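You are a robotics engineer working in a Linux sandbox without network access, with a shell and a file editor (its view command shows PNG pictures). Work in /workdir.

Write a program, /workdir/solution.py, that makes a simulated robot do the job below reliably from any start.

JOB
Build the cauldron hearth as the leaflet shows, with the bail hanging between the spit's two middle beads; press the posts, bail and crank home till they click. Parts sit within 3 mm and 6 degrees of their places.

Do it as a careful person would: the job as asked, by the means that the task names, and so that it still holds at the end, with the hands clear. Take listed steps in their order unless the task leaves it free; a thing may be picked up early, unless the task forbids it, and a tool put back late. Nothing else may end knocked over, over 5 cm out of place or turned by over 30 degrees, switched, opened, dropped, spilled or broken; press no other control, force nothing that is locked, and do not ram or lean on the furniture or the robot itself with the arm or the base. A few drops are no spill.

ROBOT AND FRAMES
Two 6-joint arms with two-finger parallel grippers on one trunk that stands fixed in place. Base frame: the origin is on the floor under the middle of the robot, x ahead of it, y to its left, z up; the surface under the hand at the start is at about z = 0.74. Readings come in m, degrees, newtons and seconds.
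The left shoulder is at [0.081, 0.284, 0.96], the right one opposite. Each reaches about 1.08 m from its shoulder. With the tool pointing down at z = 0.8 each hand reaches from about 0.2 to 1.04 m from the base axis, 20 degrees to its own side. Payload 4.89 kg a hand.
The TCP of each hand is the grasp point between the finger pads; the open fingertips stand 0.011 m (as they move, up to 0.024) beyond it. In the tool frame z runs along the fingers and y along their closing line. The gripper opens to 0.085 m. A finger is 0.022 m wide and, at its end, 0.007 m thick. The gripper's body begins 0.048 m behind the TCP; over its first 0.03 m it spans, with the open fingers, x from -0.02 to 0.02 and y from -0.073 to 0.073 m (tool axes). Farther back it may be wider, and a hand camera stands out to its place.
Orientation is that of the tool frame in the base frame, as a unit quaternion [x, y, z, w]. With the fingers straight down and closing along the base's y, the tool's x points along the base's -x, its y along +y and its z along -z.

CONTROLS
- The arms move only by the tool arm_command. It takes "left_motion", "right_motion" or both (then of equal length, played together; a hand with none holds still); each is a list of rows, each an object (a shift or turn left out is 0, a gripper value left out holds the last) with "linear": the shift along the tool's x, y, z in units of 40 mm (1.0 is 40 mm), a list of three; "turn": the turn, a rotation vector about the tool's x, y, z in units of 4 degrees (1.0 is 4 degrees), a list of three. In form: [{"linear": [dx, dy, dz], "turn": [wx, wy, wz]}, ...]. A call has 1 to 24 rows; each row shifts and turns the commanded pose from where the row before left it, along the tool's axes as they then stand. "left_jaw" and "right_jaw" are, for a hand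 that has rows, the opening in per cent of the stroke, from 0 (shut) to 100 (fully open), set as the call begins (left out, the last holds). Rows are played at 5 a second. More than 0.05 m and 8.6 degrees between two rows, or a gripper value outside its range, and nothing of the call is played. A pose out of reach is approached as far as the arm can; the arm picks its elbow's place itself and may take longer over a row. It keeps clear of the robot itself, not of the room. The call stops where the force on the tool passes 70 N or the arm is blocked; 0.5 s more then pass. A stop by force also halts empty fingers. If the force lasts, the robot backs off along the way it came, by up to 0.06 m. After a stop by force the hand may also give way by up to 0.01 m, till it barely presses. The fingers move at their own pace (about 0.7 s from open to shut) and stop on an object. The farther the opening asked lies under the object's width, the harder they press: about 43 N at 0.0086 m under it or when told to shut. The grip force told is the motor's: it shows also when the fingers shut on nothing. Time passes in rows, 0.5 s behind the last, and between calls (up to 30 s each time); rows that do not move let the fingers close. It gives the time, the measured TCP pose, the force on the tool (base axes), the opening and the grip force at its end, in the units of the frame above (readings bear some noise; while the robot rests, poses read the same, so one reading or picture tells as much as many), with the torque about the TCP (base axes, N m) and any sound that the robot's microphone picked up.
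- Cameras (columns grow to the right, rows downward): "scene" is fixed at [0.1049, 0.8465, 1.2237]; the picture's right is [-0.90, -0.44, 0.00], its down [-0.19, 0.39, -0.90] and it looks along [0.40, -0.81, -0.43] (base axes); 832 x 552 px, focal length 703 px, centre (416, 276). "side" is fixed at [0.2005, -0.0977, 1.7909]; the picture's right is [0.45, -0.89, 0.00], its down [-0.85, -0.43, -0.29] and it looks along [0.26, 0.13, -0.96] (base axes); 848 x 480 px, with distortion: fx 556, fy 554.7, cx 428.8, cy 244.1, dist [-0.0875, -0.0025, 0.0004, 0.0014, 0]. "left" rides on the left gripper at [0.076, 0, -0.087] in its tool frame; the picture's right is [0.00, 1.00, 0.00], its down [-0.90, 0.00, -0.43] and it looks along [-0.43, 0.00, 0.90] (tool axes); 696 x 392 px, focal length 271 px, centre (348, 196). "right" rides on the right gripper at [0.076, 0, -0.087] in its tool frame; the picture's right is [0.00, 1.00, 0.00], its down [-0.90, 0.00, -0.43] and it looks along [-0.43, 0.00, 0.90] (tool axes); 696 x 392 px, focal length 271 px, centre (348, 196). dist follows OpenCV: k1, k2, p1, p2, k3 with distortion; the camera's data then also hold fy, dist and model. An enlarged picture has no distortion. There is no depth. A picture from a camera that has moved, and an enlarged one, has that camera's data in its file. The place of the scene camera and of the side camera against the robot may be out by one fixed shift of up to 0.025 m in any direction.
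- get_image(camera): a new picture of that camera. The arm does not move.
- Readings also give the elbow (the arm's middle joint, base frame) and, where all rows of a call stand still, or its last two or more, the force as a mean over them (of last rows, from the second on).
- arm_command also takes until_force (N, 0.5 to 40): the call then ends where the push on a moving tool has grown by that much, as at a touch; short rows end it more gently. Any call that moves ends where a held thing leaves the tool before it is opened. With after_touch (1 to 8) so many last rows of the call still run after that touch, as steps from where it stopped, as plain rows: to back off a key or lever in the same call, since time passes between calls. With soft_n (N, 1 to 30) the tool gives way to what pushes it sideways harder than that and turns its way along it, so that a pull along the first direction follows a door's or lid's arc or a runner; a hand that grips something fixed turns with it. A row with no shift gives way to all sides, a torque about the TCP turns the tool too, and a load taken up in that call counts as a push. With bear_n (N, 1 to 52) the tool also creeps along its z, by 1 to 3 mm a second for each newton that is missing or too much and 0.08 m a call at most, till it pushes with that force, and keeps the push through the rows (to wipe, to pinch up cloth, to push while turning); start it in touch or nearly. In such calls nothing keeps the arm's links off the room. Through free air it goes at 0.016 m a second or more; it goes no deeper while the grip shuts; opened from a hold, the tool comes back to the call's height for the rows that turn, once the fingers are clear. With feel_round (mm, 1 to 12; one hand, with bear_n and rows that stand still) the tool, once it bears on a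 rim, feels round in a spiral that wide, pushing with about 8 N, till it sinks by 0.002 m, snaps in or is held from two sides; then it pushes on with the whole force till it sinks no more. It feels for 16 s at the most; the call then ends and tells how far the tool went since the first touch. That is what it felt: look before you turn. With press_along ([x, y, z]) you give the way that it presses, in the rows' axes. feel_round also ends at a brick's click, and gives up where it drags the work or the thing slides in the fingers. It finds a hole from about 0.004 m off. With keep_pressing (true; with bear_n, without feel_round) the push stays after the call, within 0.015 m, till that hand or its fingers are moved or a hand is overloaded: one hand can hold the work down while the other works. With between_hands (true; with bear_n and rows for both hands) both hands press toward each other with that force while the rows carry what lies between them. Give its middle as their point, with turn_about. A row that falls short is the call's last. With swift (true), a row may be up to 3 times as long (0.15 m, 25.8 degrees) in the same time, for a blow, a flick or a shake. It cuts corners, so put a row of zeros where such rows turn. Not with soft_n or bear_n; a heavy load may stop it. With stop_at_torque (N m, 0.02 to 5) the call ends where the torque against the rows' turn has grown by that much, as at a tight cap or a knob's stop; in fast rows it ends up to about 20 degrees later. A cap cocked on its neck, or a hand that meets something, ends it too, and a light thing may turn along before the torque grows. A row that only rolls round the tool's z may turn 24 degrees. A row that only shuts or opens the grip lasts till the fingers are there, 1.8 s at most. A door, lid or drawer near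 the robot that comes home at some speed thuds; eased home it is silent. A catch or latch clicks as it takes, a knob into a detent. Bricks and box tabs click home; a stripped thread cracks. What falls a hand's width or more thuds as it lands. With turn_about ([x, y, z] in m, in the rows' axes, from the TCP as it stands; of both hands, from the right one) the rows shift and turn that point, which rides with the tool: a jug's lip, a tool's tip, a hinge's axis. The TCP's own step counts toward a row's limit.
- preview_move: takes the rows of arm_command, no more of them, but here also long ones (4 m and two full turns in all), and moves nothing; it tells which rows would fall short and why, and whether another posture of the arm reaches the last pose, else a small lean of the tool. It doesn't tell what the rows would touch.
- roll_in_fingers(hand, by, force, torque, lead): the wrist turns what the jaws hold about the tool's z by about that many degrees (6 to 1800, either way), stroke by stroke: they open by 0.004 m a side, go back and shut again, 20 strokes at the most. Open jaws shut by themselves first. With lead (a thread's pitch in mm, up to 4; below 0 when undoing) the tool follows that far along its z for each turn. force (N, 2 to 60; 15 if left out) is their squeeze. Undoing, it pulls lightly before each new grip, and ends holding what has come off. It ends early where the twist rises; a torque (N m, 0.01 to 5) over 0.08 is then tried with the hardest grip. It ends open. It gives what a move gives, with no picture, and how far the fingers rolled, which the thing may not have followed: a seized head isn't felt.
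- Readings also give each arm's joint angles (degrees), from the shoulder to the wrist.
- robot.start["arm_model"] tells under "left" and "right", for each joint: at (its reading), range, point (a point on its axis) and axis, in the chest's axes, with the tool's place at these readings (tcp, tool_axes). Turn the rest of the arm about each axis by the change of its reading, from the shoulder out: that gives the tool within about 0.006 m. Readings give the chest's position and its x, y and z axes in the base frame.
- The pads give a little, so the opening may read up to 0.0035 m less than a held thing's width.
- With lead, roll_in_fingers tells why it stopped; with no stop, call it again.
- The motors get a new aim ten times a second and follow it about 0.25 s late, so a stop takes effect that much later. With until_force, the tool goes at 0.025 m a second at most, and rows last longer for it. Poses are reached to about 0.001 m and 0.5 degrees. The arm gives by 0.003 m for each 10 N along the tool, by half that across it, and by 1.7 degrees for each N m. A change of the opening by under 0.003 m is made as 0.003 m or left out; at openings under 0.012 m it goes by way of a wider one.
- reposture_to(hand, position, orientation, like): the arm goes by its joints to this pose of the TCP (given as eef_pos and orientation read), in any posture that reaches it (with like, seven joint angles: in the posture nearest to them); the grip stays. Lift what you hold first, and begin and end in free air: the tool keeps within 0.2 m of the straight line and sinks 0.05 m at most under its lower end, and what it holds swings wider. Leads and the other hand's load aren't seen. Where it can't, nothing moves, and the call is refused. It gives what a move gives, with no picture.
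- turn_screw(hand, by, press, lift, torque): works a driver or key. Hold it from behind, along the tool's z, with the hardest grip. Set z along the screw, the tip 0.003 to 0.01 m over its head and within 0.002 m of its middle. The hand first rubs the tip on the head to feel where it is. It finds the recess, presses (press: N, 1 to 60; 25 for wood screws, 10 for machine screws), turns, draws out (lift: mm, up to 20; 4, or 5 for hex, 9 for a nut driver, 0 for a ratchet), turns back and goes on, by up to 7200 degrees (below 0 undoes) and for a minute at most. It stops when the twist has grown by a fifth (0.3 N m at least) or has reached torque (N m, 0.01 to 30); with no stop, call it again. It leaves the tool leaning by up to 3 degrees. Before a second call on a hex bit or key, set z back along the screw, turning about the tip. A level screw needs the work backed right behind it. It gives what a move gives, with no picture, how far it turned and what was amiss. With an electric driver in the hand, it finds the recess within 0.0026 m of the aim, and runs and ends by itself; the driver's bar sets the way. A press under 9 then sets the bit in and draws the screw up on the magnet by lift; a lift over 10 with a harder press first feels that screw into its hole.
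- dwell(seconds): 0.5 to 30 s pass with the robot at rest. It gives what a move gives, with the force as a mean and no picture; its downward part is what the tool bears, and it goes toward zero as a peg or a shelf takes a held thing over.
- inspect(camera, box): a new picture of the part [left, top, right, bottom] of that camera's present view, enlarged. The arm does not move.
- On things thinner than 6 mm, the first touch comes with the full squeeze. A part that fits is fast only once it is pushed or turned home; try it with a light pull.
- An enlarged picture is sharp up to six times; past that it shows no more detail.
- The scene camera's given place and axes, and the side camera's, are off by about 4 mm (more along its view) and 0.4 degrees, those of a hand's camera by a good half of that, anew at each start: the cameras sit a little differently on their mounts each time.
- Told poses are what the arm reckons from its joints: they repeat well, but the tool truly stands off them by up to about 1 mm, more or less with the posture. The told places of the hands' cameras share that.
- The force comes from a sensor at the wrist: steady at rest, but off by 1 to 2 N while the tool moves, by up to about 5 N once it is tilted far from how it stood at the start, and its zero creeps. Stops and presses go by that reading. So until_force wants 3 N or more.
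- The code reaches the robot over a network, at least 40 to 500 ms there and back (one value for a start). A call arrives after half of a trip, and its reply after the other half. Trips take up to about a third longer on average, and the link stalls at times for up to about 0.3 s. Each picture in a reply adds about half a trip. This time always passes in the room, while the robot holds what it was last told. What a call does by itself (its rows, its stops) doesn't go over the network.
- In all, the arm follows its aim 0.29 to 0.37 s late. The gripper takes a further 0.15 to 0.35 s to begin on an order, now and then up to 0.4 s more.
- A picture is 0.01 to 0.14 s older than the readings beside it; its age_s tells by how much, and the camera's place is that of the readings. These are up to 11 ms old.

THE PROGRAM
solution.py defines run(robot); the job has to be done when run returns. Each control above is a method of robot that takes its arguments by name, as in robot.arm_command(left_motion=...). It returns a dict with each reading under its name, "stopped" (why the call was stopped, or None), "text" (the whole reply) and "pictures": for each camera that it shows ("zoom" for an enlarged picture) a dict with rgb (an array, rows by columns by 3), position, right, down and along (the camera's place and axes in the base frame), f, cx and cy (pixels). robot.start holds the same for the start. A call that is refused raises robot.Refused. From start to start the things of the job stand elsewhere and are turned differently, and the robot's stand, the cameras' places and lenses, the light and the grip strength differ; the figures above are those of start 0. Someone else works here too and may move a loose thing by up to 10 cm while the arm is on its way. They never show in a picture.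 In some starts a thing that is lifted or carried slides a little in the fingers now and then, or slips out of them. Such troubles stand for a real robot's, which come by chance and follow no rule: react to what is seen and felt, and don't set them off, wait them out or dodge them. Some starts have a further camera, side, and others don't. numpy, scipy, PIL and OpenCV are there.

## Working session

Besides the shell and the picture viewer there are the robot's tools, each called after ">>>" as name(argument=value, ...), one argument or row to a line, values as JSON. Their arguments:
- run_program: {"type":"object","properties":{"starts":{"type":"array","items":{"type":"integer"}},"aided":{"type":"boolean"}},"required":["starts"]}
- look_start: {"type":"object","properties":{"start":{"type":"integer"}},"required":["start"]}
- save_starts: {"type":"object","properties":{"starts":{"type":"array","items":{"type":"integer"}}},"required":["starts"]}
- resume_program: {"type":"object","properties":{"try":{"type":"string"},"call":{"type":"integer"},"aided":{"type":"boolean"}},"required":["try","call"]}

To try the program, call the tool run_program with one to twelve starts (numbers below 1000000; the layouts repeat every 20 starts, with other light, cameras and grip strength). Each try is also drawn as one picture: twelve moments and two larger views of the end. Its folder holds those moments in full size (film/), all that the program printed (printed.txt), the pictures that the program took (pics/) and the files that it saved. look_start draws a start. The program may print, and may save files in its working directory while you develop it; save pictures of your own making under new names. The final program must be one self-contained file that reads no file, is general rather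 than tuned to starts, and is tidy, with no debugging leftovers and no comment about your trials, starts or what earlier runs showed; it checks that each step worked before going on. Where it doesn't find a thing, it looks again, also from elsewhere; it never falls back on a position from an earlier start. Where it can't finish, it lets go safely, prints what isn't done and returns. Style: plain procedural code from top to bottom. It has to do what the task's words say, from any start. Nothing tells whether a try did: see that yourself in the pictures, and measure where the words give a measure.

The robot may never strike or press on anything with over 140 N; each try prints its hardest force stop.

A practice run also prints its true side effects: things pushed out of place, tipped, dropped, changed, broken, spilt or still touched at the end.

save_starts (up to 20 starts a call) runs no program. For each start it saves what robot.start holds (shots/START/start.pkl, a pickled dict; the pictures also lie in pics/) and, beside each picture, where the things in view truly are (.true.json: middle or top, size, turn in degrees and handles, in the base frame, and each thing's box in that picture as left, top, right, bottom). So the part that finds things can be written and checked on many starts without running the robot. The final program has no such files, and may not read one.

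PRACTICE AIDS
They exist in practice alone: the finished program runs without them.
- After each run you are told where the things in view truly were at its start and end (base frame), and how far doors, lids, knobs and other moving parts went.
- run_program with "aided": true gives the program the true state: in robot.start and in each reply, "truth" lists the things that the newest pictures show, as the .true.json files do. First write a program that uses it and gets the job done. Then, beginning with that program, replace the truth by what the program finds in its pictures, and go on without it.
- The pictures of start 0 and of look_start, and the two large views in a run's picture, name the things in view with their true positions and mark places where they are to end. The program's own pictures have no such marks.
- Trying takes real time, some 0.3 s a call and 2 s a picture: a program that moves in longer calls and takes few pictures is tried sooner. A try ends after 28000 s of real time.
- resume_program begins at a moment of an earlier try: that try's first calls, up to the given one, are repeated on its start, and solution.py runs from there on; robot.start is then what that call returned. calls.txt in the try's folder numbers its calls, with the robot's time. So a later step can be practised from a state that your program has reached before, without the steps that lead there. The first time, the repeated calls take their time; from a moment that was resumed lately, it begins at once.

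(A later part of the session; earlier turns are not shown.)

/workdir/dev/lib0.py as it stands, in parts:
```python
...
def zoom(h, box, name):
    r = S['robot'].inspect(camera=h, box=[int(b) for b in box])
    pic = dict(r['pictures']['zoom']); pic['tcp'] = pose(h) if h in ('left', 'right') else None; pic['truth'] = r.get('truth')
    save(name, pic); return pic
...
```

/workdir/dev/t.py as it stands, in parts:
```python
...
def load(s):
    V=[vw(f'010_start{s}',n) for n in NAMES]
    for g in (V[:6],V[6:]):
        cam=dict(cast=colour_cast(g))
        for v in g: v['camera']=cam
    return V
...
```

```bash
cd /workdir/dev; cat src/70_survey.py src/80_steps.py devlog.py e4.py
```

```text
# ---------------------------------------------------------------- looking round

KIT = {'light': 1, 'pumpkin': 2, 'plug': 1, 'cauldron': 1, 'spit': 1, 'broom': 1, 'post': 2, 'bail': 1, 'big gear': 1,
       'crank': 1, 'headstone': 1, 'little gear': 1, 'stone': 5}


def scan(hand, stations):
    """Pictures of the table from high above these points."""
    views, (rows, columns) = [], CAMERAS[hand['name']]['first']['rgb'].shape[:2]
    sweep(hand, between(hand['pose'], raised(hand['pose'], HIGH)))
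    for x, y in stations:
        sweep(hand, between(hand['pose'], shift(x, y, HIGH) @ DOWN))
        views.append(enlarged(hand['name'], [0.19 * columns, 0, 0.81 * columns, 0.62 * rows]))
        views[-1]['screens'] += solids_of([ROOM['leaflet']] if 'leaflet' in ROOM else [])
    return views


def scan_side(hand, offset=0.0):
    stations = [(0.68, 0.36), (0.51, 0.36), (0.34, 0.36), (0.34, 0.12), (0.51, 0.12), (0.68, 0.12)]
    return scan(hand, [(x + offset, (y + offset) * hand['side']) for x, y in stations])


def correct(views):
    """Takes over what a fit found for the camera of these views."""
    views[0]['camera']['correction'] = inv(views[0]['told']) @ views[0]['pose']


def finger_view(hand):
    """A picture of the open fingers, which tell where the hand's camera truly sits."""
    view = look(hand['name'], apply(hand['pose'], [[0, 0.05, 0], [0, -0.05, 0], [0, 0, -0.02]]))
    view['screens'] = []
    item = body(fingers(hand['width']), hand['pose'], 0.05, 0.02, only_in=view)
    fit([view], [item], 6 * MM, [([view], 3, 0.05)])
    correct([view])
    return view, item


def furnish(views):
    """Finds the mat, the base and the leaflet, roughly."""
    patches = [patch(views, colour, ROOM['table'] + z * MM) for colour, z in (('mat', 6), ('slate', 22), ('white', 10))]
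    if min(map(len, patches)) < 1000:
        return False
    mat = squared_up(patches[0])
    mat = mat @ shift(apply(inv(mat), patches[0])[:, 0].min() + KINDS['mat']['form']['points'][:, 0].max(), 0, 0)
    paper = apply(inv(mat), patches[2])
    leaflet = mat @ shift(np.percentile(paper[:, 0], 0.5), (paper[:, 1].min() + paper[:, 1].max()) / 2, 0)
    for name, T in (('leaflet', leaflet), ('mat', mat), ('base', squared_up(patches[1]))):
        item = body(KINDS[name]['form'], T, [10, 10, 2], [0.05, 0.05, 3])
        fit(views, [item], 12 * MM)
        ROOM[name] = dict(name=name, pose=item['pose'])
    return item['score'] > 0.4


def calibrate(hand, views, finger):
    """Corrects the hand's camera from its pictures of the fingers and of the base, two of them taken sideways."""
    base = ROOM['base']
    for spin in (75, -75):
        T = raised(base['pose'], 0.99) @ turn(Z, spin) @ at(-20, 0) @ DOWN
        if route(hand, T, hand['width']):
            travel(hand, T)
            views = views + [look(hand['name'], cloud_of(base))]
    item = body(KINDS['base']['form'], base['pose'], 4, [0.05, 0.05, 2])
    views = views + [finger[0]]
    fit(views, [item, finger[1]], 3 * MM, [(views, 2, 0.3)])
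    correct(views)
    return item['pose']


def calibrate_scene():
    """Corrects the scene camera from its picture of the base and of what stands round it."""
    base = ROOM['base']
    near = [thing for thing in THINGS if length(middle_of(thing) - middle_of(base)) < 0.2]
    view = look('scene', np.concatenate([cloud_of(thing) for thing in [base] + near]), 0.03)
    trials = []
    for i, j in np.ndindex(5, 5):
        trial, item = dict(view, pose=view['pose'] @ at(12 * i - 24, 12 * j - 24)), body(KINDS['base']['form'], base['pose'], 0.02, 0.01)
        fit([trial], [item], 10 * MM, [([trial], 12, 0.2)])
        trials.append((item['score'], trial))
    view = max(trials, key=lambda trial: trial[0])[1]
    items = [body(KINDS['base']['form'], base['pose'], 0.02, 0.01)] + [body(form_of(t), t['pose'], 0.7, 0.5) for t in near]
    fit([view], items, 4 * MM, [([view], 10, 0.4)])
    correct([view])
    return items[0]['score']


def add_things(views):
    """Notes the parts of the kit that these pictures show and that were still missing."""
    for name, count in KIT.items():
        count -= sum(thing['name'] == name for thing in THINGS)
        for T in find(name, count, views, *WORKSPACE, THINGS) if count else []:
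            THINGS.append(dict(name=name, pose=T, on=None))
            if housed(KINDS[name], T):
                ROOM['holders'].append(apply(T, KINDS[name]['holder']['cloud']))


def survey():
    ROOM.update(table=0.74, holders=[])
    hands = list(HANDS.values())
    finger = [finger_view(hand) for hand in hands]
    for hand in hands:
        sweep(hand, between(hand['pose'], raised(hand['pose'], HIGH)) + between(raised(hand['pose'], HIGH), parking(hand)))
    views = [[], []]
    for offset in (0, 0.04, 0.08):
        for hand, own in zip(hands, views):
            own += scan_side(hand, offset)
            sweep(hand, between(hand['pose'], parking(hand)))
            CAMERAS[hand['name']]['cast'] = colour_cast(own)
        if offset == 0 or not THINGS:
            if not furnish(sum(views, [])):
                continue
            poses = []
            for hand, own, view in zip(hands, views, finger):
                poses.append(calibrate(hand, own, view))
                park(hand)
            ROOM['base']['pose'] = nudged(poses[0], twist_between(*poses) / 2)
            level = ROOM['base']['pose'][2, 3] - 0.016
            ROOM['mat']['pose'], ROOM['table'] = raised(ROOM['mat']['pose'], level), level - 0.006
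        for view in sum(views, []):
            view['screens'] = solids_of([ROOM['leaflet']])
        add_things(sum(views, []))
        if len(THINGS) == sum(KIT.values()):
            return calibrate_scene()
    raise Trouble('the kit is not all to be seen')


# ---------------------------------------------------------------- taking a thing

def beside(things, *excepted):
    return [thing for thing in things if not any(thing is t for t in excepted)]


def screen(views, *excepted):
    """Adds to each view's screens the things that show in it."""
    for view in views:
        shown = [t for t in beside(THINGS, *excepted) if in_picture(view, project(view, cloud_of(t)[::9])[0]).any()]
        view['screens'] += solids_of(shown + [ROOM['leaflet']])
    return views


def two_views(hand, thing):
    """Close pictures of a thing from where the hand is and from a little aside."""
    boxes, around = hand_boxes(hand['width'], 0), obstacles()
    views = [look(hand['name'], cloud_of(thing), 0.012)]
    for up, aside in ((15, 45), (15, -45), (50, 45), (50, -45), (60, 0)):
        T = at(0, 0, up) @ hand['pose'] @ at(0, aside)
        if joints_for(hand, T) is not None and all(min(clearance(P, boxes, around)) > 0.01 for P in between(hand['pose'], T, 0.015)):
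            sweep(hand, between(hand['pose'], T, 0.03))
            return views + [look(hand['name'], cloud_of(thing), 0.012)]
    return views


def refit(thing, views):
    """Fits a loose thing anew to close pictures, trying the other ways that it can lie too. False if it isn't there."""
    name, entry = thing['name'], KINDS[thing['name']]
    trials = [examine(name, thing['pose'], views, 6 * MM)]
    if trials[0][0] < 0.7:
        trials += [examine(name, T, views, 6 * MM) for T in other_ways(entry, trials[0][1])]
    score, T = max(trials, key=lambda trial: trial[0])
    core = apply(T, entry['core'])
    colour = np.mean([sample(likeness(v, entry['colour']), project(v, core)[0][None])[..., 0].mean() for v in views])
    log('refit', name, round(score, 2), round(colour, 2), 'moved', (apply(T, entry['centre']) - apply(thing['pose'], entry['centre'])) / MM, 'tilt', round(angle(T[:3, 2], Z), 1))
    snap('refit_' + name, views, [dict(form=form_of(dict(name=name, pose=T)), pose=T)])
    if score > 0.45 and colour > 0.15:
        move_thing(thing, T)
    return score > 0.45 and colour > 0.15


def search(thing, hand):
    """Looks for a thing that is not where it was: round that place first, and then all over the table."""
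    known = beside(THINGS, *family(thing))
    x, y = middle_of(thing)[:2]
    travel(hand, shift(np.clip(x, 0.36, 0.8), y, HIGH) @ DOWN)
    views = scan(hand, [(np.clip(x + dx, 0.34, 0.85), y + dy) for dx, dy in ((0.06, 0.1), (-0.08, 0), (0.06, -0.1))])
    poses = find(thing['name'], 1, views, (x - 0.16, y - 0.16), (x + 0.16, y + 0.16), known)
    for offset in (0.02, 0.06):
        if not poses:
            for searcher in (hand, other(hand)):
                views += scan_side(searcher, offset)
                park(searcher)
            poses = find(thing['name'], 1, views, *WORKSPACE, known)
    if not poses:
        raise Lost(f'the {thing["name"]} is nowhere to be seen')
    log('search', thing['name'], 'found at', poses[0][:3, 3], 'from', thing['pose'][:3, 3], 'tilt', angle(poses[0][:3, 2], Z))
    move_thing(thing, poses[0])


def over(thing, plan):
    """The pose from which the hand goes straight in to this grip."""
    T = plan['pose']
    tips = apply(T, [0, 0, fingertip(plan['width'])])
    return shift(way_out(T) * max(0.045, cloud_of(thing)[:, 2].max() - tips[2] + 0.025)) @ T


def take(thing, goals, hands):
    """Grips a thing so that it can be put at one of the goals, and lifts it. Gives the hand that holds it."""
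    for _ in range(6):
        plan = plan_grip(thing, goals, hands)
        if plan is None:
            raise Trouble(f'there is no grip for the {thing["name"]}')
        hand = plan['hand']
        park(other(hand))
        travel(hand, over(thing, plan), loosened(plan['width'] + 4 * MM))
        if not refit(thing, screen(two_views(hand, thing), thing)):
            search(thing, hand)
            continue
        plan = plan_grip(thing, goals, [hand])
        if plan is None:
            continue
        T = plan['pose']
        log('grip', thing['name'], hand['name'], 'cost', round(plan['cost'], 2), 'tilt', round(angle(T[:3, 2], -Z)), T[:3, 3])
        travel(hand, over(thing, plan), loosened(plan['width'] + 4 * MM), 0.5 * MM)
        near = shift(8 * MM * way_out(T)) @ T
        if not play(hand, between(hand['pose'], near, 0.005), until_force=8)['stopped']:
            settle(hand, near)
            if not play(hand, between(hand['pose'], T, 0.004), until_force=8)['stopped']:
                set_jaw(hand, 0)
                log('closed', hand['width'], hand['force'], twist_between(T, hand['pose'])[:3] / MM)
                if abs(hand['width'] - plan['width']) < min(2 * MM, 0.4 * plan['width']):
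                    hand.update(load=thing, grip=inv(T) @ thing['pose'], gripping=hand['width'])
                    thing['on'] = None
                    carry(hand, between(hand['pose'], shift(0.035 * Z) @ hand['pose'], 0.008))
                    return hand
                set_jaw(hand, loosened(plan['width'] + 4 * MM))
        log('missed', thing['name'])
        sweep(hand, between(hand['pose'], over(thing, plan), 0.015))
    raise Trouble(f'the {thing["name"]} cannot be gripped')


def carry(hand, poses):
    sweep(hand, poses)
    check_load(hand)


def check_load(hand):
    thing = hand['load']
    move_thing(thing, hand['pose'] @ hand['grip'])
    if hand['width'] < 0.5 * hand['gripping']:
        raise Trouble(f'the {thing["name"]} has slipped out')


# ---------------------------------------------------------------- putting a thing in its place

def measure(hand, host, goal):
    """Finds how the load sits in the fingers and where its host is, as this hand reckons. Gives the host's pose."""
    check_load(hand)
    thing = hand['load']
    points = np.r_[cloud_of(thing), apply(host['pose'] @ goal, MM * np.array(ring(30, 0)))]
    views = screen([look(hand['name'], points), look('scene', points)], thing, host)
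    pads = hand['pose'] @ shift(0, 0, fingertip(hand['width']) - 6 * MM)
    part = body(KINDS[thing['name']]['form'], thing['pose'], [2, 0.4, 2], [2, 6, 3], pads)
    seat = body(KINDS[host['name']]['form'], host['pose'], 1, 0.3)
    fit(views, [part, seat], 4 * MM, [(views[1:], 1.5, 0.02)])
    k = np.array([1e3] * 3 + [57.3] * 3)
    log('measure', thing['name'], np.round(part['scores'], 2), np.round(seat['scores'], 2), 'in hand', np.round(twist_between(hand['grip'], inv(hand['pose']) @ part['pose']) * k, 1), 'host', np.round(twist_between(host['pose'], seat['pose']) * k, 1))
    snap('measure_' + thing['name'], views, [part, seat])
    hand['grip'] = inv(hand['pose']) @ part['pose']
    return seat['pose']


def line_up(hand, host, goal, lead):
    """Brings the load to lead above its goal (a pose in the host's frame). Gives the tool's pose for the goal."""
    travel(hand, host['pose'] @ goal @ shift(0, 0, lead + 0.012) @ inv(hand['grip']), within=0.5 * MM)
    for _ in range(2):
        T = measure(hand, host, goal) @ goal
        settle(hand, T @ shift(0, 0, lead) @ inv(hand['grip']))
    return T @ inv(hand['grip']), T[:3, 2]


def fit_in(thing, host, goal, lead, force=0):
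    goals = [host['pose'] @ goal @ spin for spin in alike(thing['name'])]
    hand = take(thing, goals, list(HANDS.values()))
    goal = inv(host['pose']) @ goals[best_goal(hand, goals, hand['grip'], hand['width'], obstacles(family(thing)))[1]]
    T, out = line_up(hand, host, goal, lead * MM)
    left = lambda: np.round(np.r_[(hand['pose'][:3, 3] - T[:3, 3]) / MM], 2)
    reply = play(hand, between(hand['pose'], shift(-3 * MM * out) @ T, 0.003), until_force=6)
    log('in', left(), hand['force'], text(reply))
    for n in ([8] if not force else [15, 30, 50]):
        reply = play(hand, [hand['pose']] * 6, bear_n=n, press_along=list(hand['pose'][:3, :3].T @ -out))
        log('bear', n, left(), hand['force'], text(reply))
        if 'click' in reply['text']:
            break
    set_jaw(hand, loosened(hand['gripping']))
    hand['load'] = None
    thing.update(on=host, pose=host['pose'] @ goal)
    sweep(hand, between(hand['pose'], shift(0.045 * Z) @ hand['pose'], 0.015))
    points = np.r_[cloud_of(thing), apply(host['pose'] @ goal, MM * np.array(ring(30, 0)))]
    views = screen([look(hand['name'], points), look('scene', points)], thing, host)
    part = body(KINDS[thing['name']]['form'], thing['pose'], 3, 5)
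    seat = body(KINDS[host['name']]['form'], host['pose'], 1, 0.3)
    fit(views, [part, seat], 4 * MM, [(views[1:], 1.5, 0.02)])
    log('SITS', thing['name'], np.round(part['scores'], 2), np.round(twist_between(goal, inv(seat['pose']) @ part['pose']) * np.array([1e3] * 3 + [57.3] * 3), 1))
    snap('sits_' + thing['name'], views, [part, seat])


class Lost(Exception):
    pass

import pickle, time, traceback
np.set_printoptions(precision=3, suppress=True, linewidth=220)
DEV = dict(n=0, t0=time.time(), file=None, time=0)
def log(*a):
    if DEV['file'] is None: DEV['file'] = open('log.txt', 'w')
    print(f'[{DEV["time"]:.0f}s c{DEV.get("calls", 0)}]', *a, file=DEV['file'], flush=True)
def text(reply):
    known = ('left_', 'right_', 'chest', 'time_s', 'left joints', 'right joints')
    return ' / '.join(l for l in reply['text'].split('\n') if not l.startswith(known))
def keep(name, view, **extra):
    pickle.dump(dict(view, lab=None, camera=dict(cast=view['camera'].get('cast'), correction=view['camera']['correction']), **extra), open(name + '.pkl', 'wb'))
    return view
def snap(name, views, bodies):
    ims = []
    for view in views:
        im = (255 * (view['rgb'][..., ::-1] / 255.) ** 0.75).astype(np.uint8).copy()
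        for k, b in enumerate(bodies):
            loc, _ = outline(view, b['form'], b['pose'], [(o['form'], o['pose']) for o in bodies if o is not b], count=300)
            for u, v in project(view, apply(b['pose'], loc))[0]:
                cv2.circle(im, (int(round(u)), int(round(v))), 1, [(255, 0, 0), (255, 0, 255), (0, 160, 0), (255, 255, 0)][k % 4], -1)
        if im.shape[0] != 392: im = cv2.resize(im, None, fx=392 / im.shape[0], fy=392 / im.shape[0], interpolation=cv2.INTER_AREA)
        ims.append(im)
    DEV['n'] += 1
    tag = f'{DEV["n"]:03d}_{name.replace(" ", "")}'
    cv2.imwrite(tag + '.jpg', np.hstack(ims), [cv2.IMWRITE_JPEG_QUALITY, 88])
    if DEV.get('raw'):
        pickle.dump(dict(views=[dict(v, lab=None, camera=dict(cast=v['camera'].get('cast'))) for v in views], poses=[b['pose'] for b in bodies],
                         hands={n: {k: h[k] for k in ('pose', 'width')} for n, h in HANDS.items()}), open(tag + '.pkl', 'wb'))
class Counted:
    def __init__(self, robot): self.r, self.start, self.Refused = robot, robot.start, robot.Refused
    def __getattr__(self, name):
        def call(**kw):
            reply = getattr(self.r, name)(**kw)
            DEV['calls'] = DEV.get('calls', 0) + 1; DEV['time'] = reply.get('time_s', DEV['time'])
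            if reply.get('stopped') and 'changed by as much' not in reply['stopped']: log('   STOP', text(reply))
            elif name == 'arm_command' and ('heard' in reply['text'] or 'sound' in reply['text'] or 'click' in reply['text'] or 'thud' in reply['text']): log('   SOUND', text(reply))
            return reply
        return call
def checkpoint(tag):
    pickle.dump(dict(calls=DEV.get('calls', 0), ROOM=ROOM, THINGS=THINGS, HANDS=HANDS, CAMERAS=CAMERAS), open(f'state_{tag}.pkl', 'wb'))
    log('CHECKPOINT', tag)
def restore(blob, robot):
    import base64, zlib
    s = pickle.loads(zlib.decompress(base64.b64decode(blob)))
    STATE['robot'] = robot
    ROOM.update(s['ROOM']); THINGS.extend(s['THINGS']); HANDS.update(s['HANDS']); CAMERAS.update(s['CAMERAS'])
    for c in CAMERAS.values(): c['first']['rgb'] = np.zeros(c['first']['size'], np.uint8)
    DEV['calls'] = s['calls']
    take_readings(robot.start)
def run(robot):
    DEV['raw'] = True
    connect(Counted(robot))
    try:
        log('scene score', survey())
        B = ROOM['base']
        log('base', B['pose'][:3, 3], [(n, np.round(twist_between(np.eye(4), c['correction']) * np.array([1e3] * 3 + [57.3] * 3), 2)) for n, c in CAMERAS.items()])
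        for t in THINGS: log('  ', t['name'], middle_of(t), round(angle(t['pose'][:3, 2], Z)))
        checkpoint('survey')
        def loose(name):
            return min((t for t in THINGS if t['name'] == name and not t['on']), key=lambda t: length(middle_of(t) - middle_of(B)))
        fit_in(loose('light'), B, at(0, 0, -4), 7)
        for p in PEGS['stone'][:2]: fit_in(loose('stone'), B, at(*p), 10)
        fit_in(loose('headstone'), B, at(48, -72) @ turn(Z, 90), 12)
        fit_in(loose('broom'), B, at(*PEGS['broom'][0]), 10)
        fit_in(loose('pumpkin'), B, at(*PEGS['pumpkin'][0]), 10)
        for y in (72, -72):
            post = max((t for t in THINGS if t['name'] == 'post' and not t['on']), key=lambda t: y * t['pose'][1, 3])
            fit_in(post, B, at(0, y), 12, 1)
        checkpoint('posts')
    except Exception:
        log(traceback.format_exc()); print(traceback.format_exc()[-300:])
```

```bash
cd /workdir/dev; cat util.py t.py t2.py t4.py; ls ../runs ../runs/010_start0 ../start0 ../start0/pics ../shots; ls /tmp/*.pkl
```

```text
import pickle, glob, os, sys, json
import numpy as np, cv2
np.set_printoptions(precision=4,suppress=True,linewidth=170)
def load_src(g, upto='99'):
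    for f in sorted(glob.glob('/workdir/dev/src/*.py')):
        if os.path.basename(f)[:2] <= upto:
            exec(compile(open(f).read(), f, 'exec'), g)
def pk(run,n): return pickle.load(open(f'/workdir/runs/{run}/{n}.pkl','rb'))
def rectify(view, T, xr, yr, px=0.2, grid=5, gamma=0.8):
    """picture of plane z=0 of T; x to the right, y up; ranges in mm"""
    xs=np.arange(xr[0],xr[1],px); ys=np.arange(yr[1],yr[0],-px)
    P=np.stack(list(np.meshgrid(xs,ys))+[np.zeros((len(ys),len(xs)))],-1)*1e-3
    M=np.linalg.inv(view['pose'])@T
    C=P@M[:3,:3].T+M[:3,3]
    uv=(C[...,:2]/C[...,2:]*view['f']+view['centre']).astype(np.float32)
    im=cv2.remap(view['rgb'],uv[...,0],uv[...,1],cv2.INTER_CUBIC)[...,::-1]
    im=(255*(im/255.)**gamma).astype(np.uint8)
    ov=im.copy()
    for x in np.arange(np.ceil(xr[0]/grid)*grid,xr[1],grid):
        u=int(round((x-xr[0])/px)); cv2.line(ov,(u,0),(u,im.shape[0]),(255,0,0),1)
    for y in np.arange(np.ceil(yr[0]/grid)*grid,yr[1],grid):
        v=int(round((yr[1]-y)/px)); cv2.line(ov,(0,v),(im.shape[1],v),(255,0,0),1)
    im=cv2.addWeighted(im,0.75,ov,0.25,0)
    for x in np.arange(np.ceil(xr[0]/grid/2)*grid*2,xr[1],2*grid):
        cv2.putText(im,f'{x:g}',(int((x-xr[0])/px)+1,im.shape[0]-3),0,0.4,(255,0,0),1)
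    for y in np.arange(np.ceil(yr[0]/grid/2)*grid*2,yr[1],2*grid):
        cv2.putText(im,f'{y:g}',(1,int((yr[1]-y)/px)-2),0,0.4,(255,0,0),1)
    return im
def tile(ims,cols,path='/tmp/a.png'):
    rows=[]
    for i in range(0,len(ims),cols):
        r=ims[i:i+cols]; H=max(a.shape[0] for a in r)
        rows.append(np.hstack([np.pad(a,((0,H-a.shape[0]+3),(0,3),(0,0))) for a in r]))
    W=max(r.shape[1] for r in rows)
    cv2.imwrite(path,np.vstack([np.pad(r,((0,0),(0,W-r.shape[1]),(0,0))) for r in rows]))
def overlay(g, view, bodies, scale=1, crop=False):
    im=(255*(view['rgb'][...,::-1]/255.)**0.8).astype(np.uint8)
    im=cv2.resize(im,None,fx=scale,fy=scale,interpolation=cv2.INTER_CUBIC)
    allp=[]
    for k,b in enumerate(bodies):
        loc,n=g['outline'](view,b['form'],b['pose'],[(o['form'],o['pose']) for o in bodies if o is not b],count=500)
        uv=(g['project'](view,g['apply'](b['pose'],loc))[0]+0.5)*scale-0.5
        if k==0: allp=uv
        for u,v in uv: cv2.circle(im,(int(round(u)),int(round(v))),0 if scale<2 else 1,[(255,0,0),(255,0,255),(0,160,0),(255,255,0)][k%4],-1)
    if crop and len(allp):
        lo=np.maximum(allp.min(0)-25,0).astype(int); hi=(allp.max(0)+25).astype(int)
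        im=im[lo[1]:hi[1],lo[0]:hi[0]]
    return im[::-1,::-1].copy()
def refine(g, maker, theta, sets, names=None, free=None, reach=0.6e-3, iters=3, cams=None, prior=1.0):
    """sets: list of (views, body, cameras); optimises theta (mm) jointly with the poses"""
    theta=dict(theta); keys=free or list(theta); t0=dict(theta)
    for it in range(iters):
        form=maker(**theta); E=np.r_[form['edges'],form['lines']]
        dE=[]
        for k in keys:
            f2=maker(**{**theta,k:theta[k]+0.01}); E2=np.r_[f2['edges'],f2['lines']]
            assert E2.shape==E.shape,k
            dE.append((E2-E)/0.01)
        nk=len(keys); Ht=np.eye(nk)/prior**2; gt=np.array([t0[k]-theta[k] for k in keys])/prior**2
        for views,b,cameras in sets:
            b['form']=form; g['fit'](views,[b],reach,cameras)
            size=nk+6+6*len(cameras); H=np.zeros((size,size)); G=np.zeros(size); H[nk:nk+6,nk:nk+6]=b['trust']
            for c,(grp,mm,dg) in enumerate(cameras): H[nk+6+6*c:nk+12+6*c,nk+6+6*c:nk+12+6*c]=g['body'](None,np.eye(4),mm,dg)['trust']
            for v in views:
                m=g['matches'](v,b,[],reach)
                if m is None: continue
                loc=g['apply'](np.linalg.inv(b['pose']),m['points'])
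                d=E[:,1]-E[:,0]; t=np.clip(((loc[:,None]-E[:,0])*d).sum(-1)/np.maximum((d*d).sum(-1),1e-14),0,1)
                j=np.linalg.norm(E[:,0]+t[...,None]*d-loc[:,None],axis=-1).argmin(1); t=t[np.arange(len(j)),j][:,None]
                J=np.zeros((len(j),size))
                for i in range(nk): J[:,i]=(((dE[i][j,0]*(1-t)+dE[i][j,1]*t)@b['pose'][:3,:3].T)*m['push']).sum(1)
                J[:,nk:nk+6]=g['lever'](m,b['pose'][:3,3])
                for c,(grp,_,_) in enumerate(cameras):
                    if any(v is x for x in grp): J[:,nk+6+6*c:nk+12+6*c]=-g['lever'](m,v['pose'][:3,3])@np.kron(np.eye(2),v['pose'][:3,:3])
                sp=np.maximum(reach*0.5,m['blur'])
                o=m['clearness']*np.exp(-0.5*(m['offsets']/sp)**2); o/=(o.sum(1,keepdims=True)+0.15)*sp**2
                H+=J.T@(J*o.sum(1)[:,None]); G+=J.T@(o*m['offsets']).sum(1)
            K=np.linalg.solve(H[nk:,nk:],H[nk:,:nk]).T
            Ht+=H[:nk,:nk]-K@H[nk:,:nk]; gt+=G[:nk]-K@G[nk:]
        st=np.linalg.solve(Ht,gt)
        for k,s in zip(keys,st): theta[k]+=s
    sd=np.sqrt(np.diag(np.linalg.inv(Ht)))
    print({k:f'{theta[k]:.2f}±{s:.2f}' for k,s in zip(keys,sd)})
    for views,b,cameras in sets:
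        b['form']=maker(**theta); g['fit'](views,[b],reach,cameras); print('  score',np.round(b['scores'],2),b['pose'][:3,3])
    return theta
def corr0(g,h):
    t={'right':[1.45,-1.48,4.13,-0.15,-0.17,0.08],'left':[-0.65,0.55,1.95,0.075,0.207,-0.045]}[h]
    return g['nudged'](np.eye(4),np.array(t)/[1e3,1e3,1e3,57.3,57.3,57.3])
def defaults(f):
    import inspect
    return {k:v.default for k,v in inspect.signature(f).parameters.items()}
def vw(run,n):
    v=pk(run,n); v['lab']=cv2.GaussianBlur(cv2.cvtColor(v['rgb'].astype(np.float32)/255,cv2.COLOR_RGB2Lab),(0,0),0.8)*np.float32([1,1.5,1.5]); return v
def truth(s):
    tr=[]
    for c in ('scene','side','left','right'):
        for t in json.load(open(f'/workdir/shots/{s%20}/pics/000_{c}.true.json'))['things']:
            if not any(t['centre']==u['centre'] for u in tr): tr.append(t)
    return tr
NAMES=[f'{h}{k}' for h in ('left','right') for k in range(6)]
from util import *
load_src(globals()); G=globals()
import time
AP=pickle.load(open('/tmp/allposes.pkl','rb'))
def load(s):
    V=[vw(f'010_start{s}',n) for n in NAMES]
    for g in (V[:6],V[6:]):
        cam=dict(cast=colour_cast(g))
        for v in g: v['camera']=cam
    return V
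def leaf(w=210,h=305,l=8,d=198,fw=210,fz=4,f0=0): return shape([placed(block((0, 3), (-w, w), (l, h)), turn(Y, 30)), block((f0, d), (-fw, fw), (0, fz))])
if __name__=='__main__':
  ims=[]
  for s in map(int,sys.argv[1:]):
    V=load(s); ROOM.clear(); ROOM['table']=0.74
    B=[T for k,T in AP[s] if k=='base'][0]
    rel=lambda T:(np.round((inv(B)@T)[:3,3]*1e3).tolist(),round(heading((inv(B)@T)[:3,0]),1))
    t=time.time()
    P=patch(V,'mat',0.746); M=squared_up(P); M=M@shift(apply(inv(M),P)[:,0].min()+0.259,0,0)
    Bb=squared_up(patch(V,'slate',0.762))
    W=apply(inv(M),patch(V,'white',0.75)); f=np.percentile(W[:,0],0.5); y=W[W[:,0]<f+0.03,1]
    L=M@shift(f,(y.min()+y.max())/2,0)
    print(s,rel(M),rel(Bb),rel(L),round(time.time()-t,1))
    l=body(leaf(),B@at(130,0,-16),[10,10,0.3],[0.1,0.1,2]); fit(V,[l],8e-3); print(rel(l['pose']),l['score'])
    if s in (0,4):
        refine(G,leaf,defaults(leaf),[(V,l,[])],reach=4e-3,prior=5)
        ims+=[overlay(G,V[k],[l]) for k in (0,1,6)]
  tile(ims,2)
from t import *
def prep(s):
    V=load(s); B=[T for k,T in AP[s] if k=='base'][0]
    F=[vw(f'010_start{s}',h+'_fingers') for h in ('left','right')]
    fb=[body(fingers(f['width']),f['tool'],0.05,0.02,only_in=f) for f in F]
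    for f,b in zip(F,fb): fit([f],[b],6e-3,[([f],3,0.05)])
    for f,g in zip(F,(V[:6],V[6:])):
        for v in g: v['pose']=v['told']@inv(f['told'])@f['pose']
    b=body(KINDS['base']['form'],B,5,[0.1,0.1,3])
    fit(V+F,[b]+fb,3e-3,[(V[:6]+F[:1],3,0.3),(V[6:]+F[1:],3,0.3)])
    B=b['pose']; ROOM.clear(); ROOM.update(table=B[2,3]-0.022,mat=dict(pose=B@at(70,0,-16)),base=dict(pose=B))
    for v in V: v['screens']=[(KINDS['leaflet']['form'],B@at(132,0,-16))]
    return V,B
def who(s,name,T):
    c=KINDS[name]['core'].mean(0)
    d=[(length((apply(T,c)-apply(U,KINDS[k]['core'].mean(0)))[:2]),k) for k,U in AP[s]]; d,k=min(d); return f'{k[:6] if k!=name else "OK"}{d*1e3:.0f}' if d<0.02 else '-'
if __name__=='__main__':
  for s in map(int,sys.argv[1:]):
    V,B=prep(s); print('start',s)
    for name in list(KINDS)[3:]:
        t=time.time(); n=max(1,len([T for k,T in AP[s] if k==name])); P=colour_peaks(name,V,*WORKSPACE,8); t1=time.time()
        R=[(sc,)+examine(name,T,V) for sc,T in P]
        R.sort(key=lambda r:-r[2])
        print(f'{name:11s}',round(t1-t,1),round(time.time()-t1,1),' '.join(f'{sc*100:.0f}|{e*100:.0f}:{who(s,name,T)}/{angle(T[:3,2],Z):.0f}' for sc,T,e in R[:n+4]))
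from t2 import *
class R: pass
def log(*a): pass
import t as tm
KIT2=dict(KIT)
def world(s):
    f=f'/tmp/world{s}.pkl'
    if not os.path.exists(f):
        V,B=prep(s); tm.THINGS.clear(); tm.ROOM.update(holders=[],leaflet=dict(name='leaflet',pose=B@at(132,0,-16))); tm.ROOM['base']['name']='base'; tm.ROOM['mat']['name']='mat'
        add_things(V); pickle.dump((dict(tm.ROOM),list(tm.THINGS)),open(f,'wb'))
    room,things=pickle.load(open(f,'rb')); ROOM.clear(); ROOM.update(room); THINGS[:]=things
    r=R(); r.start=pickle.load(open(f'/workdir/shots/{s}/start.pkl','rb')); connect(r)
    for h in HANDS.values(): put(h,parking(h))
def put(h,T): h['pose']=T; h['joints']=joints_for(h,T)
if __name__=='__main__':
  for s in map(int,sys.argv[1:]):
    world(s); B=ROOM['base']; out=[len(THINGS)]; t0=time.time()
    loose=lambda name: min((t for t in THINGS if t['name']==name and not t['on']),key=lambda t:length(middle_of(t)-middle_of(B)))
    C=loose('cauldron')
    steps=[('light',B,at(0,0,-4))]+[('stone',B,at(*p)) for p in PEGS['stone']]+[('headstone',B,at(48,-72)@turn(Z,90)),('broom',B,at(46,76))]+[('pumpkin',B,at(*p)) for p in PEGS['pumpkin']]+[('post',B,at(0,72)),('post',B,at(0,-72)),('plug',C,at(0,0,10)),('bail',C,at(0,0,29))]
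    ax=frame([0,0,0.13165],-Y,Z)
    steps+=[('spit',B,ax),('big gear',B,ax@at(0,0,76)),('little gear',B,ax@at(0,0,87)),('crank',B,ax@at(0,0,98))]
    for name,host,goal in steps:
        th=loose(name) if name!='post' else max((t for t in THINGS if t['name']=='post' and not t['on']),key=lambda t:goal[1,3]*t['pose'][1,3])
        goals=[host['pose']@goal@sp for sp in alike('spit' if name=='crank' else name)]
        t1=time.time(); p=plan_grip(th,goals,list(HANDS.values()))
        if p is None: out.append(f'NOGRIP {name}'); move_thing(th,goals[0]); th['on']=host; continue
        h=p['hand']; r1=route(h,over(th,p),loosened(p['width']+4*MM))
        put(h,shift(0,0,0.035)@p['pose']); h.update(load=th,grip=inv(p['pose'])@th['pose'],width=p['width'])
        g=best_goal(h,goals,h['grip'],p['width'],obstacles(family(th)))[1]; T=g@at(0,0,22)@inv(h['grip']) if name!='spit' else at(0,0,25)@g@inv(h['grip'])
        r2=route(h,T,p['width'])
        out.append(f"{name[:5]}:{h['name'][0]},{p['cost']:.1f},{angle(p['pose'][:3,2],-Z):.0f}/{angle(T[:3,2],-Z):.0f}°"+('' if r1 else ',NOROUTE1')+(f",h{(max(P[2,3] for P in r2)-h['pose'][2,3])*1e3:.0f}" if r2 else ',NOROUTE2')+(f',{time.time()-t1:.0f}s' if time.time()-t1>5 else ''))
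        put(h,shift(0,0,0.03)@T); h.update(load=None,width=loosened(p['width'])); move_thing(th,g); th['on']=host
        if other(h)['pose'][2,3]<1.1: put(other(h),parking(other(h)))
    print(s,round(time.time()-t0),*out)
../runs:
002_start0
003_start0
004_start0
005_start0
006_start0
006_start1
006_start2
007_start1
008_start0
009_start0
010_start0
010_start1
010_start2
010_start3
010_start4
010_start5
010_start6
010_start7
010_start8
010_start9

../runs/010_start0:
calls.txt
film
film.png
left0.pkl
left1.pkl
left2.pkl
left3.pkl
left4.pkl
left5.pkl
left_fingers.pkl
pics
printed.txt
right0.pkl
right1.pkl
right2.pkl
right3.pkl
right4.pkl
right5.pkl
right_fingers.pkl
scene.pkl
solution.py

../shots:
0
1
10
11
12
13
14
15
16
17
18
19
2
3
4
5
6
7
8
9

../start0:
pics

../start0/pics:
000_left.json
000_left.png
000_right.json
000_right.png
000_scene.json
000_scene.png
000_side.json
000_side.png
/tmp/allposes.pkl
/tmp/world0.pkl
/tmp/world1.pkl
/tmp/world2.pkl
/tmp/world3.pkl
/tmp/world4.pkl
/tmp/world5.pkl
```

View /workdir/start0/pics/000_scene.png

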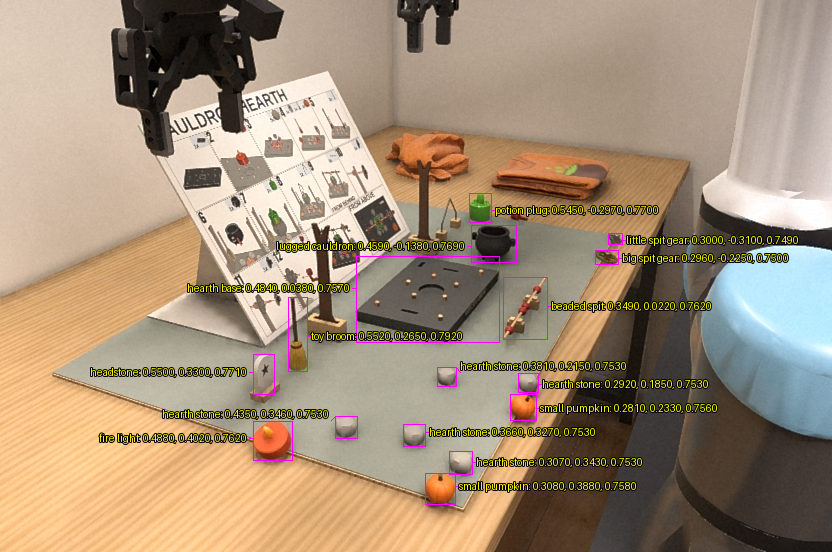

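```bash
cd /workdir; cat shots/0/pics/000_side.true.json | python3 -c "
import json,sys
d=json.load(sys.stdin)
for t in d['things']: print({k:v for k,v in t.items() if k!='box'})
print({k:v for k,v in d.items() if k!='things'})"; cat runs/010_start0/calls.txt | head -30; ls pics
```

```text
{'name': 'hearth base', 'centre': [0.484, 0.038, 0.757], 'size': [0.2, 0.132, 0.023], 'yaw': -88.0, 'tilt': 0, 'foot_top_z': [0.746, 0.769]}
{'name': 'fire light', 'centre': [0.488, 0.402, 0.762], 'size': [0.036, 0.036, 0.033], 'yaw': 132.0, 'tilt': 22, 'foot_top_z': [0.737, 0.787]}
{'name': 'hearth stone', 'centre': [0.292, 0.185, 0.753], 'size': [0.022, 0.022, 0.015], 'yaw': -89.0, 'tilt': 0, 'foot_top_z': [0.746, 0.761]}
{'name': 'hearth stone', 'centre': [0.366, 0.327, 0.753], 'size': [0.022, 0.022, 0.015], 'yaw': 49.0, 'tilt': 0, 'foot_top_z': [0.746, 0.761]}
{'name': 'hearth stone', 'centre': [0.307, 0.343, 0.753], 'size': [0.022, 0.022, 0.015], 'yaw': -4.0, 'tilt': 0, 'foot_top_z': [0.746, 0.761]}
{'name': 'hearth stone', 'centre': [0.435, 0.346, 0.753], 'size': [0.022, 0.022, 0.015], 'yaw': 168.0, 'tilt': 0, 'foot_top_z': [0.746, 0.761]}
{'name': 'hearth stone', 'centre': [0.381, 0.215, 0.753], 'size': [0.022, 0.022, 0.015], 'yaw': -162.0, 'tilt': 0, 'foot_top_z': [0.746, 0.761]}
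{'name': 'small pumpkin', 'centre': [0.308, 0.388, 0.758], 'size': [0.028, 0.028, 0.025], 'yaw': -127.0, 'tilt': 0, 'foot_top_z': [0.746, 0.771]}
{'name': 'small pumpkin', 'centre': [0.281, 0.233, 0.756], 'size': [0.028, 0.028, 0.025], 'yaw': 43.0, 'tilt': 22, 'foot_top_z': [0.738, 0.775]}
{'name': 'toy broom', 'centre': [0.552, 0.265, 0.792], 'size': [0.021, 0.021, 0.092], 'yaw': -88.0, 'tilt': 0, 'foot_top_z': [0.746, 0.838]}
{'name': 'headstone', 'centre': [0.55, 0.33, 0.771], 'size': [0.028, 0.006, 0.05], 'yaw': -88.0, 'tilt': 0, 'foot_top_z': [0.746, 0.795]}
{'name': 'lugged cauldron', 'centre': [0.459, -0.138, 0.769], 'size': [0.073, 0.058, 0.047], 'yaw': 2.0, 'tilt': 0, 'foot_top_z': [0.746, 0.793]}
{'name': 'potion plug', 'centre': [0.545, -0.297, 0.77], 'size': [0.039, 0.039, 0.048], 'yaw': 156.0, 'tilt': 0, 'foot_top_z': [0.746, 0.794]}
{'name': 'beaded spit', 'centre': [0.349, 0.022, 0.762], 'size': [0.012, 0.012, 0.192], 'yaw': -178.0, 'tilt': 90, 'foot_top_z': [0.756, 0.767]}
{'name': 'big spit gear', 'centre': [0.296, -0.225, 0.75], 'size': [0.037, 0.036, 0.01], 'yaw': -141.0, 'tilt': 14, 'foot_top_z': [0.738, 0.761]}
{'name': 'little spit gear', 'centre': [0.3, -0.31, 0.749], 'size': [0.025, 0.024, 0.01], 'yaw': -63.0, 'tilt': 21, 'foot_top_z': [0.739, 0.76]}
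{'time_s': 0.0}
1 1.1 s arm_command
2 3.0 s arm_command
3 4.1 s arm_command
4 7.2 s arm_command
5 9.5 s arm_command
6 9.6 s inspect
7 11.8 s arm_command
8 11.9 s inspect
9 14.1 s arm_command
10 14.2 s inspect
11 16.5 s arm_command
12 16.6 s inspect
13 18.8 s arm_command
14 18.9 s inspect
15 21.0 s arm_command
16 21.1 s inspect
17 21.3 s inspect
18 25.3 s arm_command
19 27.6 s arm_command
20 27.7 s inspect
21 29.8 s arm_command
22 29.9 s inspect
23 32.1 s arm_command
24 32.2 s inspect
25 34.5 s arm_command
26 34.6 s inspect
27 36.8 s arm_command
28 36.9 s inspect
29 39.1 s arm_command
30 39.1 s inspect
```

```bash
cd /workdir; ls runs/002_start0 runs/002_start0/pics runs/003_start0 runs/003_start0/pics | head -100; ls /tmp/*.png /tmp/*.jpg 2>/dev/null
```

```text
runs/002_start0:
calls.txt
film
film.png
leaf.pkl
leaf0.pkl
leaf1.pkl
leaf2.pkl
leaf3.pkl
leaf4.pkl
leaf5.pkl
leaf6.pkl
leaf7.pkl
leaf8.pkl
pics
printed.txt
solution.py

runs/002_start0/pics:
000_left.json
000_left.png
000_right.json
000_right.png
000_scene.json
000_scene.png
000_side.json
000_side.png
002_right.json
002_right.png
003_zoom.json
003_zoom.png
004_zoom.json
004_zoom.png
005_zoom.json
005_zoom.png
006_zoom.json
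006_zoom.png
007_zoom.json
007_zoom.png
008_zoom.json
008_zoom.png
009_zoom.json
009_zoom.png
010_zoom.json
010_zoom.png
011_zoom.json
011_zoom.png

runs/003_start0:
calls.txt
film
film.png
leaf0.pkl
leaf1.pkl
leaf10.pkl
leaf11.pkl
leaf12.pkl
leaf13.pkl
leaf2.pkl
leaf3.pkl
leaf4.pkl
leaf5.pkl
leaf6.pkl
leaf7.pkl
leaf8.pkl
leaf9.pkl
leafw0.pkl
leafw10.pkl
leafw5.pkl
pics
printed.txt
solution.py

runs/003_start0/pics:
000_left.json
000_left.png
000_right.json
000_right.png
000_scene.json
000_scene.png
000_side.json
000_side.png
002_right.json
002_right.png
003_zoom.json
003_zoom.png
004_zoom.json
004_zoom.png
005_zoom.json
005_zoom.png
006_zoom.json
006_zoom.png
007_zoom.json
007_zoom.png
009_right.json
009_right.png
010_zoom.json
010_zoom.png
011_zoom.json
011_zoom.png
/tmp/a.png
/tmp/b.png
/tmp/c.png
/tmp/m0.png
/tmp/m1.png
```

```bash
cd /workdir; python3 -c "
import cv2,glob,numpy as np
for f in sorted(glob.glob('runs/003_start0/pics/*zoom.png')): print(f,cv2.imread(f).shape)
"; ls runs/003_start0/pics | wc -l
```

```text
runs/003_start0/pics/003_zoom.png (392, 696, 3)
runs/003_start0/pics/004_zoom.png (392, 696, 3)
runs/003_start0/pics/005_zoom.png (392, 696, 3)
runs/003_start0/pics/006_zoom.png (392, 696, 3)
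runs/003_start0/pics/007_zoom.png (392, 696, 3)
runs/003_start0/pics/010_zoom.png (392, 696, 3)
runs/003_start0/pics/011_zoom.png (392, 696, 3)
runs/003_start0/pics/012_zoom.png (392, 696, 3)
runs/003_start0/pics/013_zoom.png (392, 696, 3)
runs/003_start0/pics/014_zoom.png (392, 696, 3)
runs/003_start0/pics/018_zoom.png (392, 696, 3)
runs/003_start0/pics/019_zoom.png (392, 696, 3)
runs/003_start0/pics/020_zoom.png (392, 696, 3)
runs/003_start0/pics/021_zoom.png (392, 696, 3)
42
```

View /workdir/runs/002_start0/pics/002_right.png

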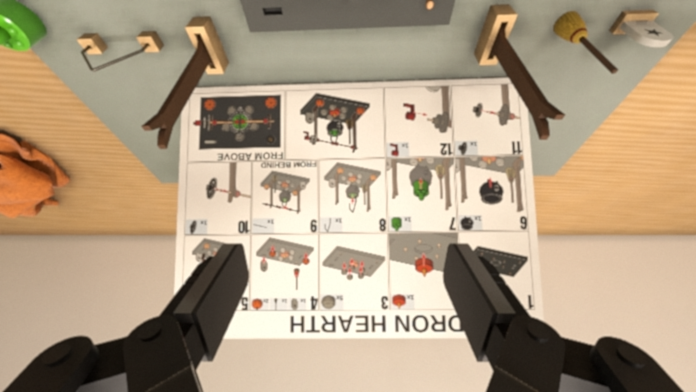

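```bash
cd /workdir; python3 -c "
import cv2,glob,numpy as np
fs=sorted(glob.glob('runs/003_start0/pics/*zoom.png'))
ims=[cv2.imread(f)[::-1,::-1][:,120:580] for f in fs[5:]]
ims=[cv2.resize(i,None,fx=0.9,fy=0.9,interpolation=cv2.INTER_AREA) for i in ims]
cv2.imwrite('/tmp/a.png',np.vstack([np.hstack(ims[i:i+3]) for i in (0,3,6)]))
"
```

```text
(no output)
```

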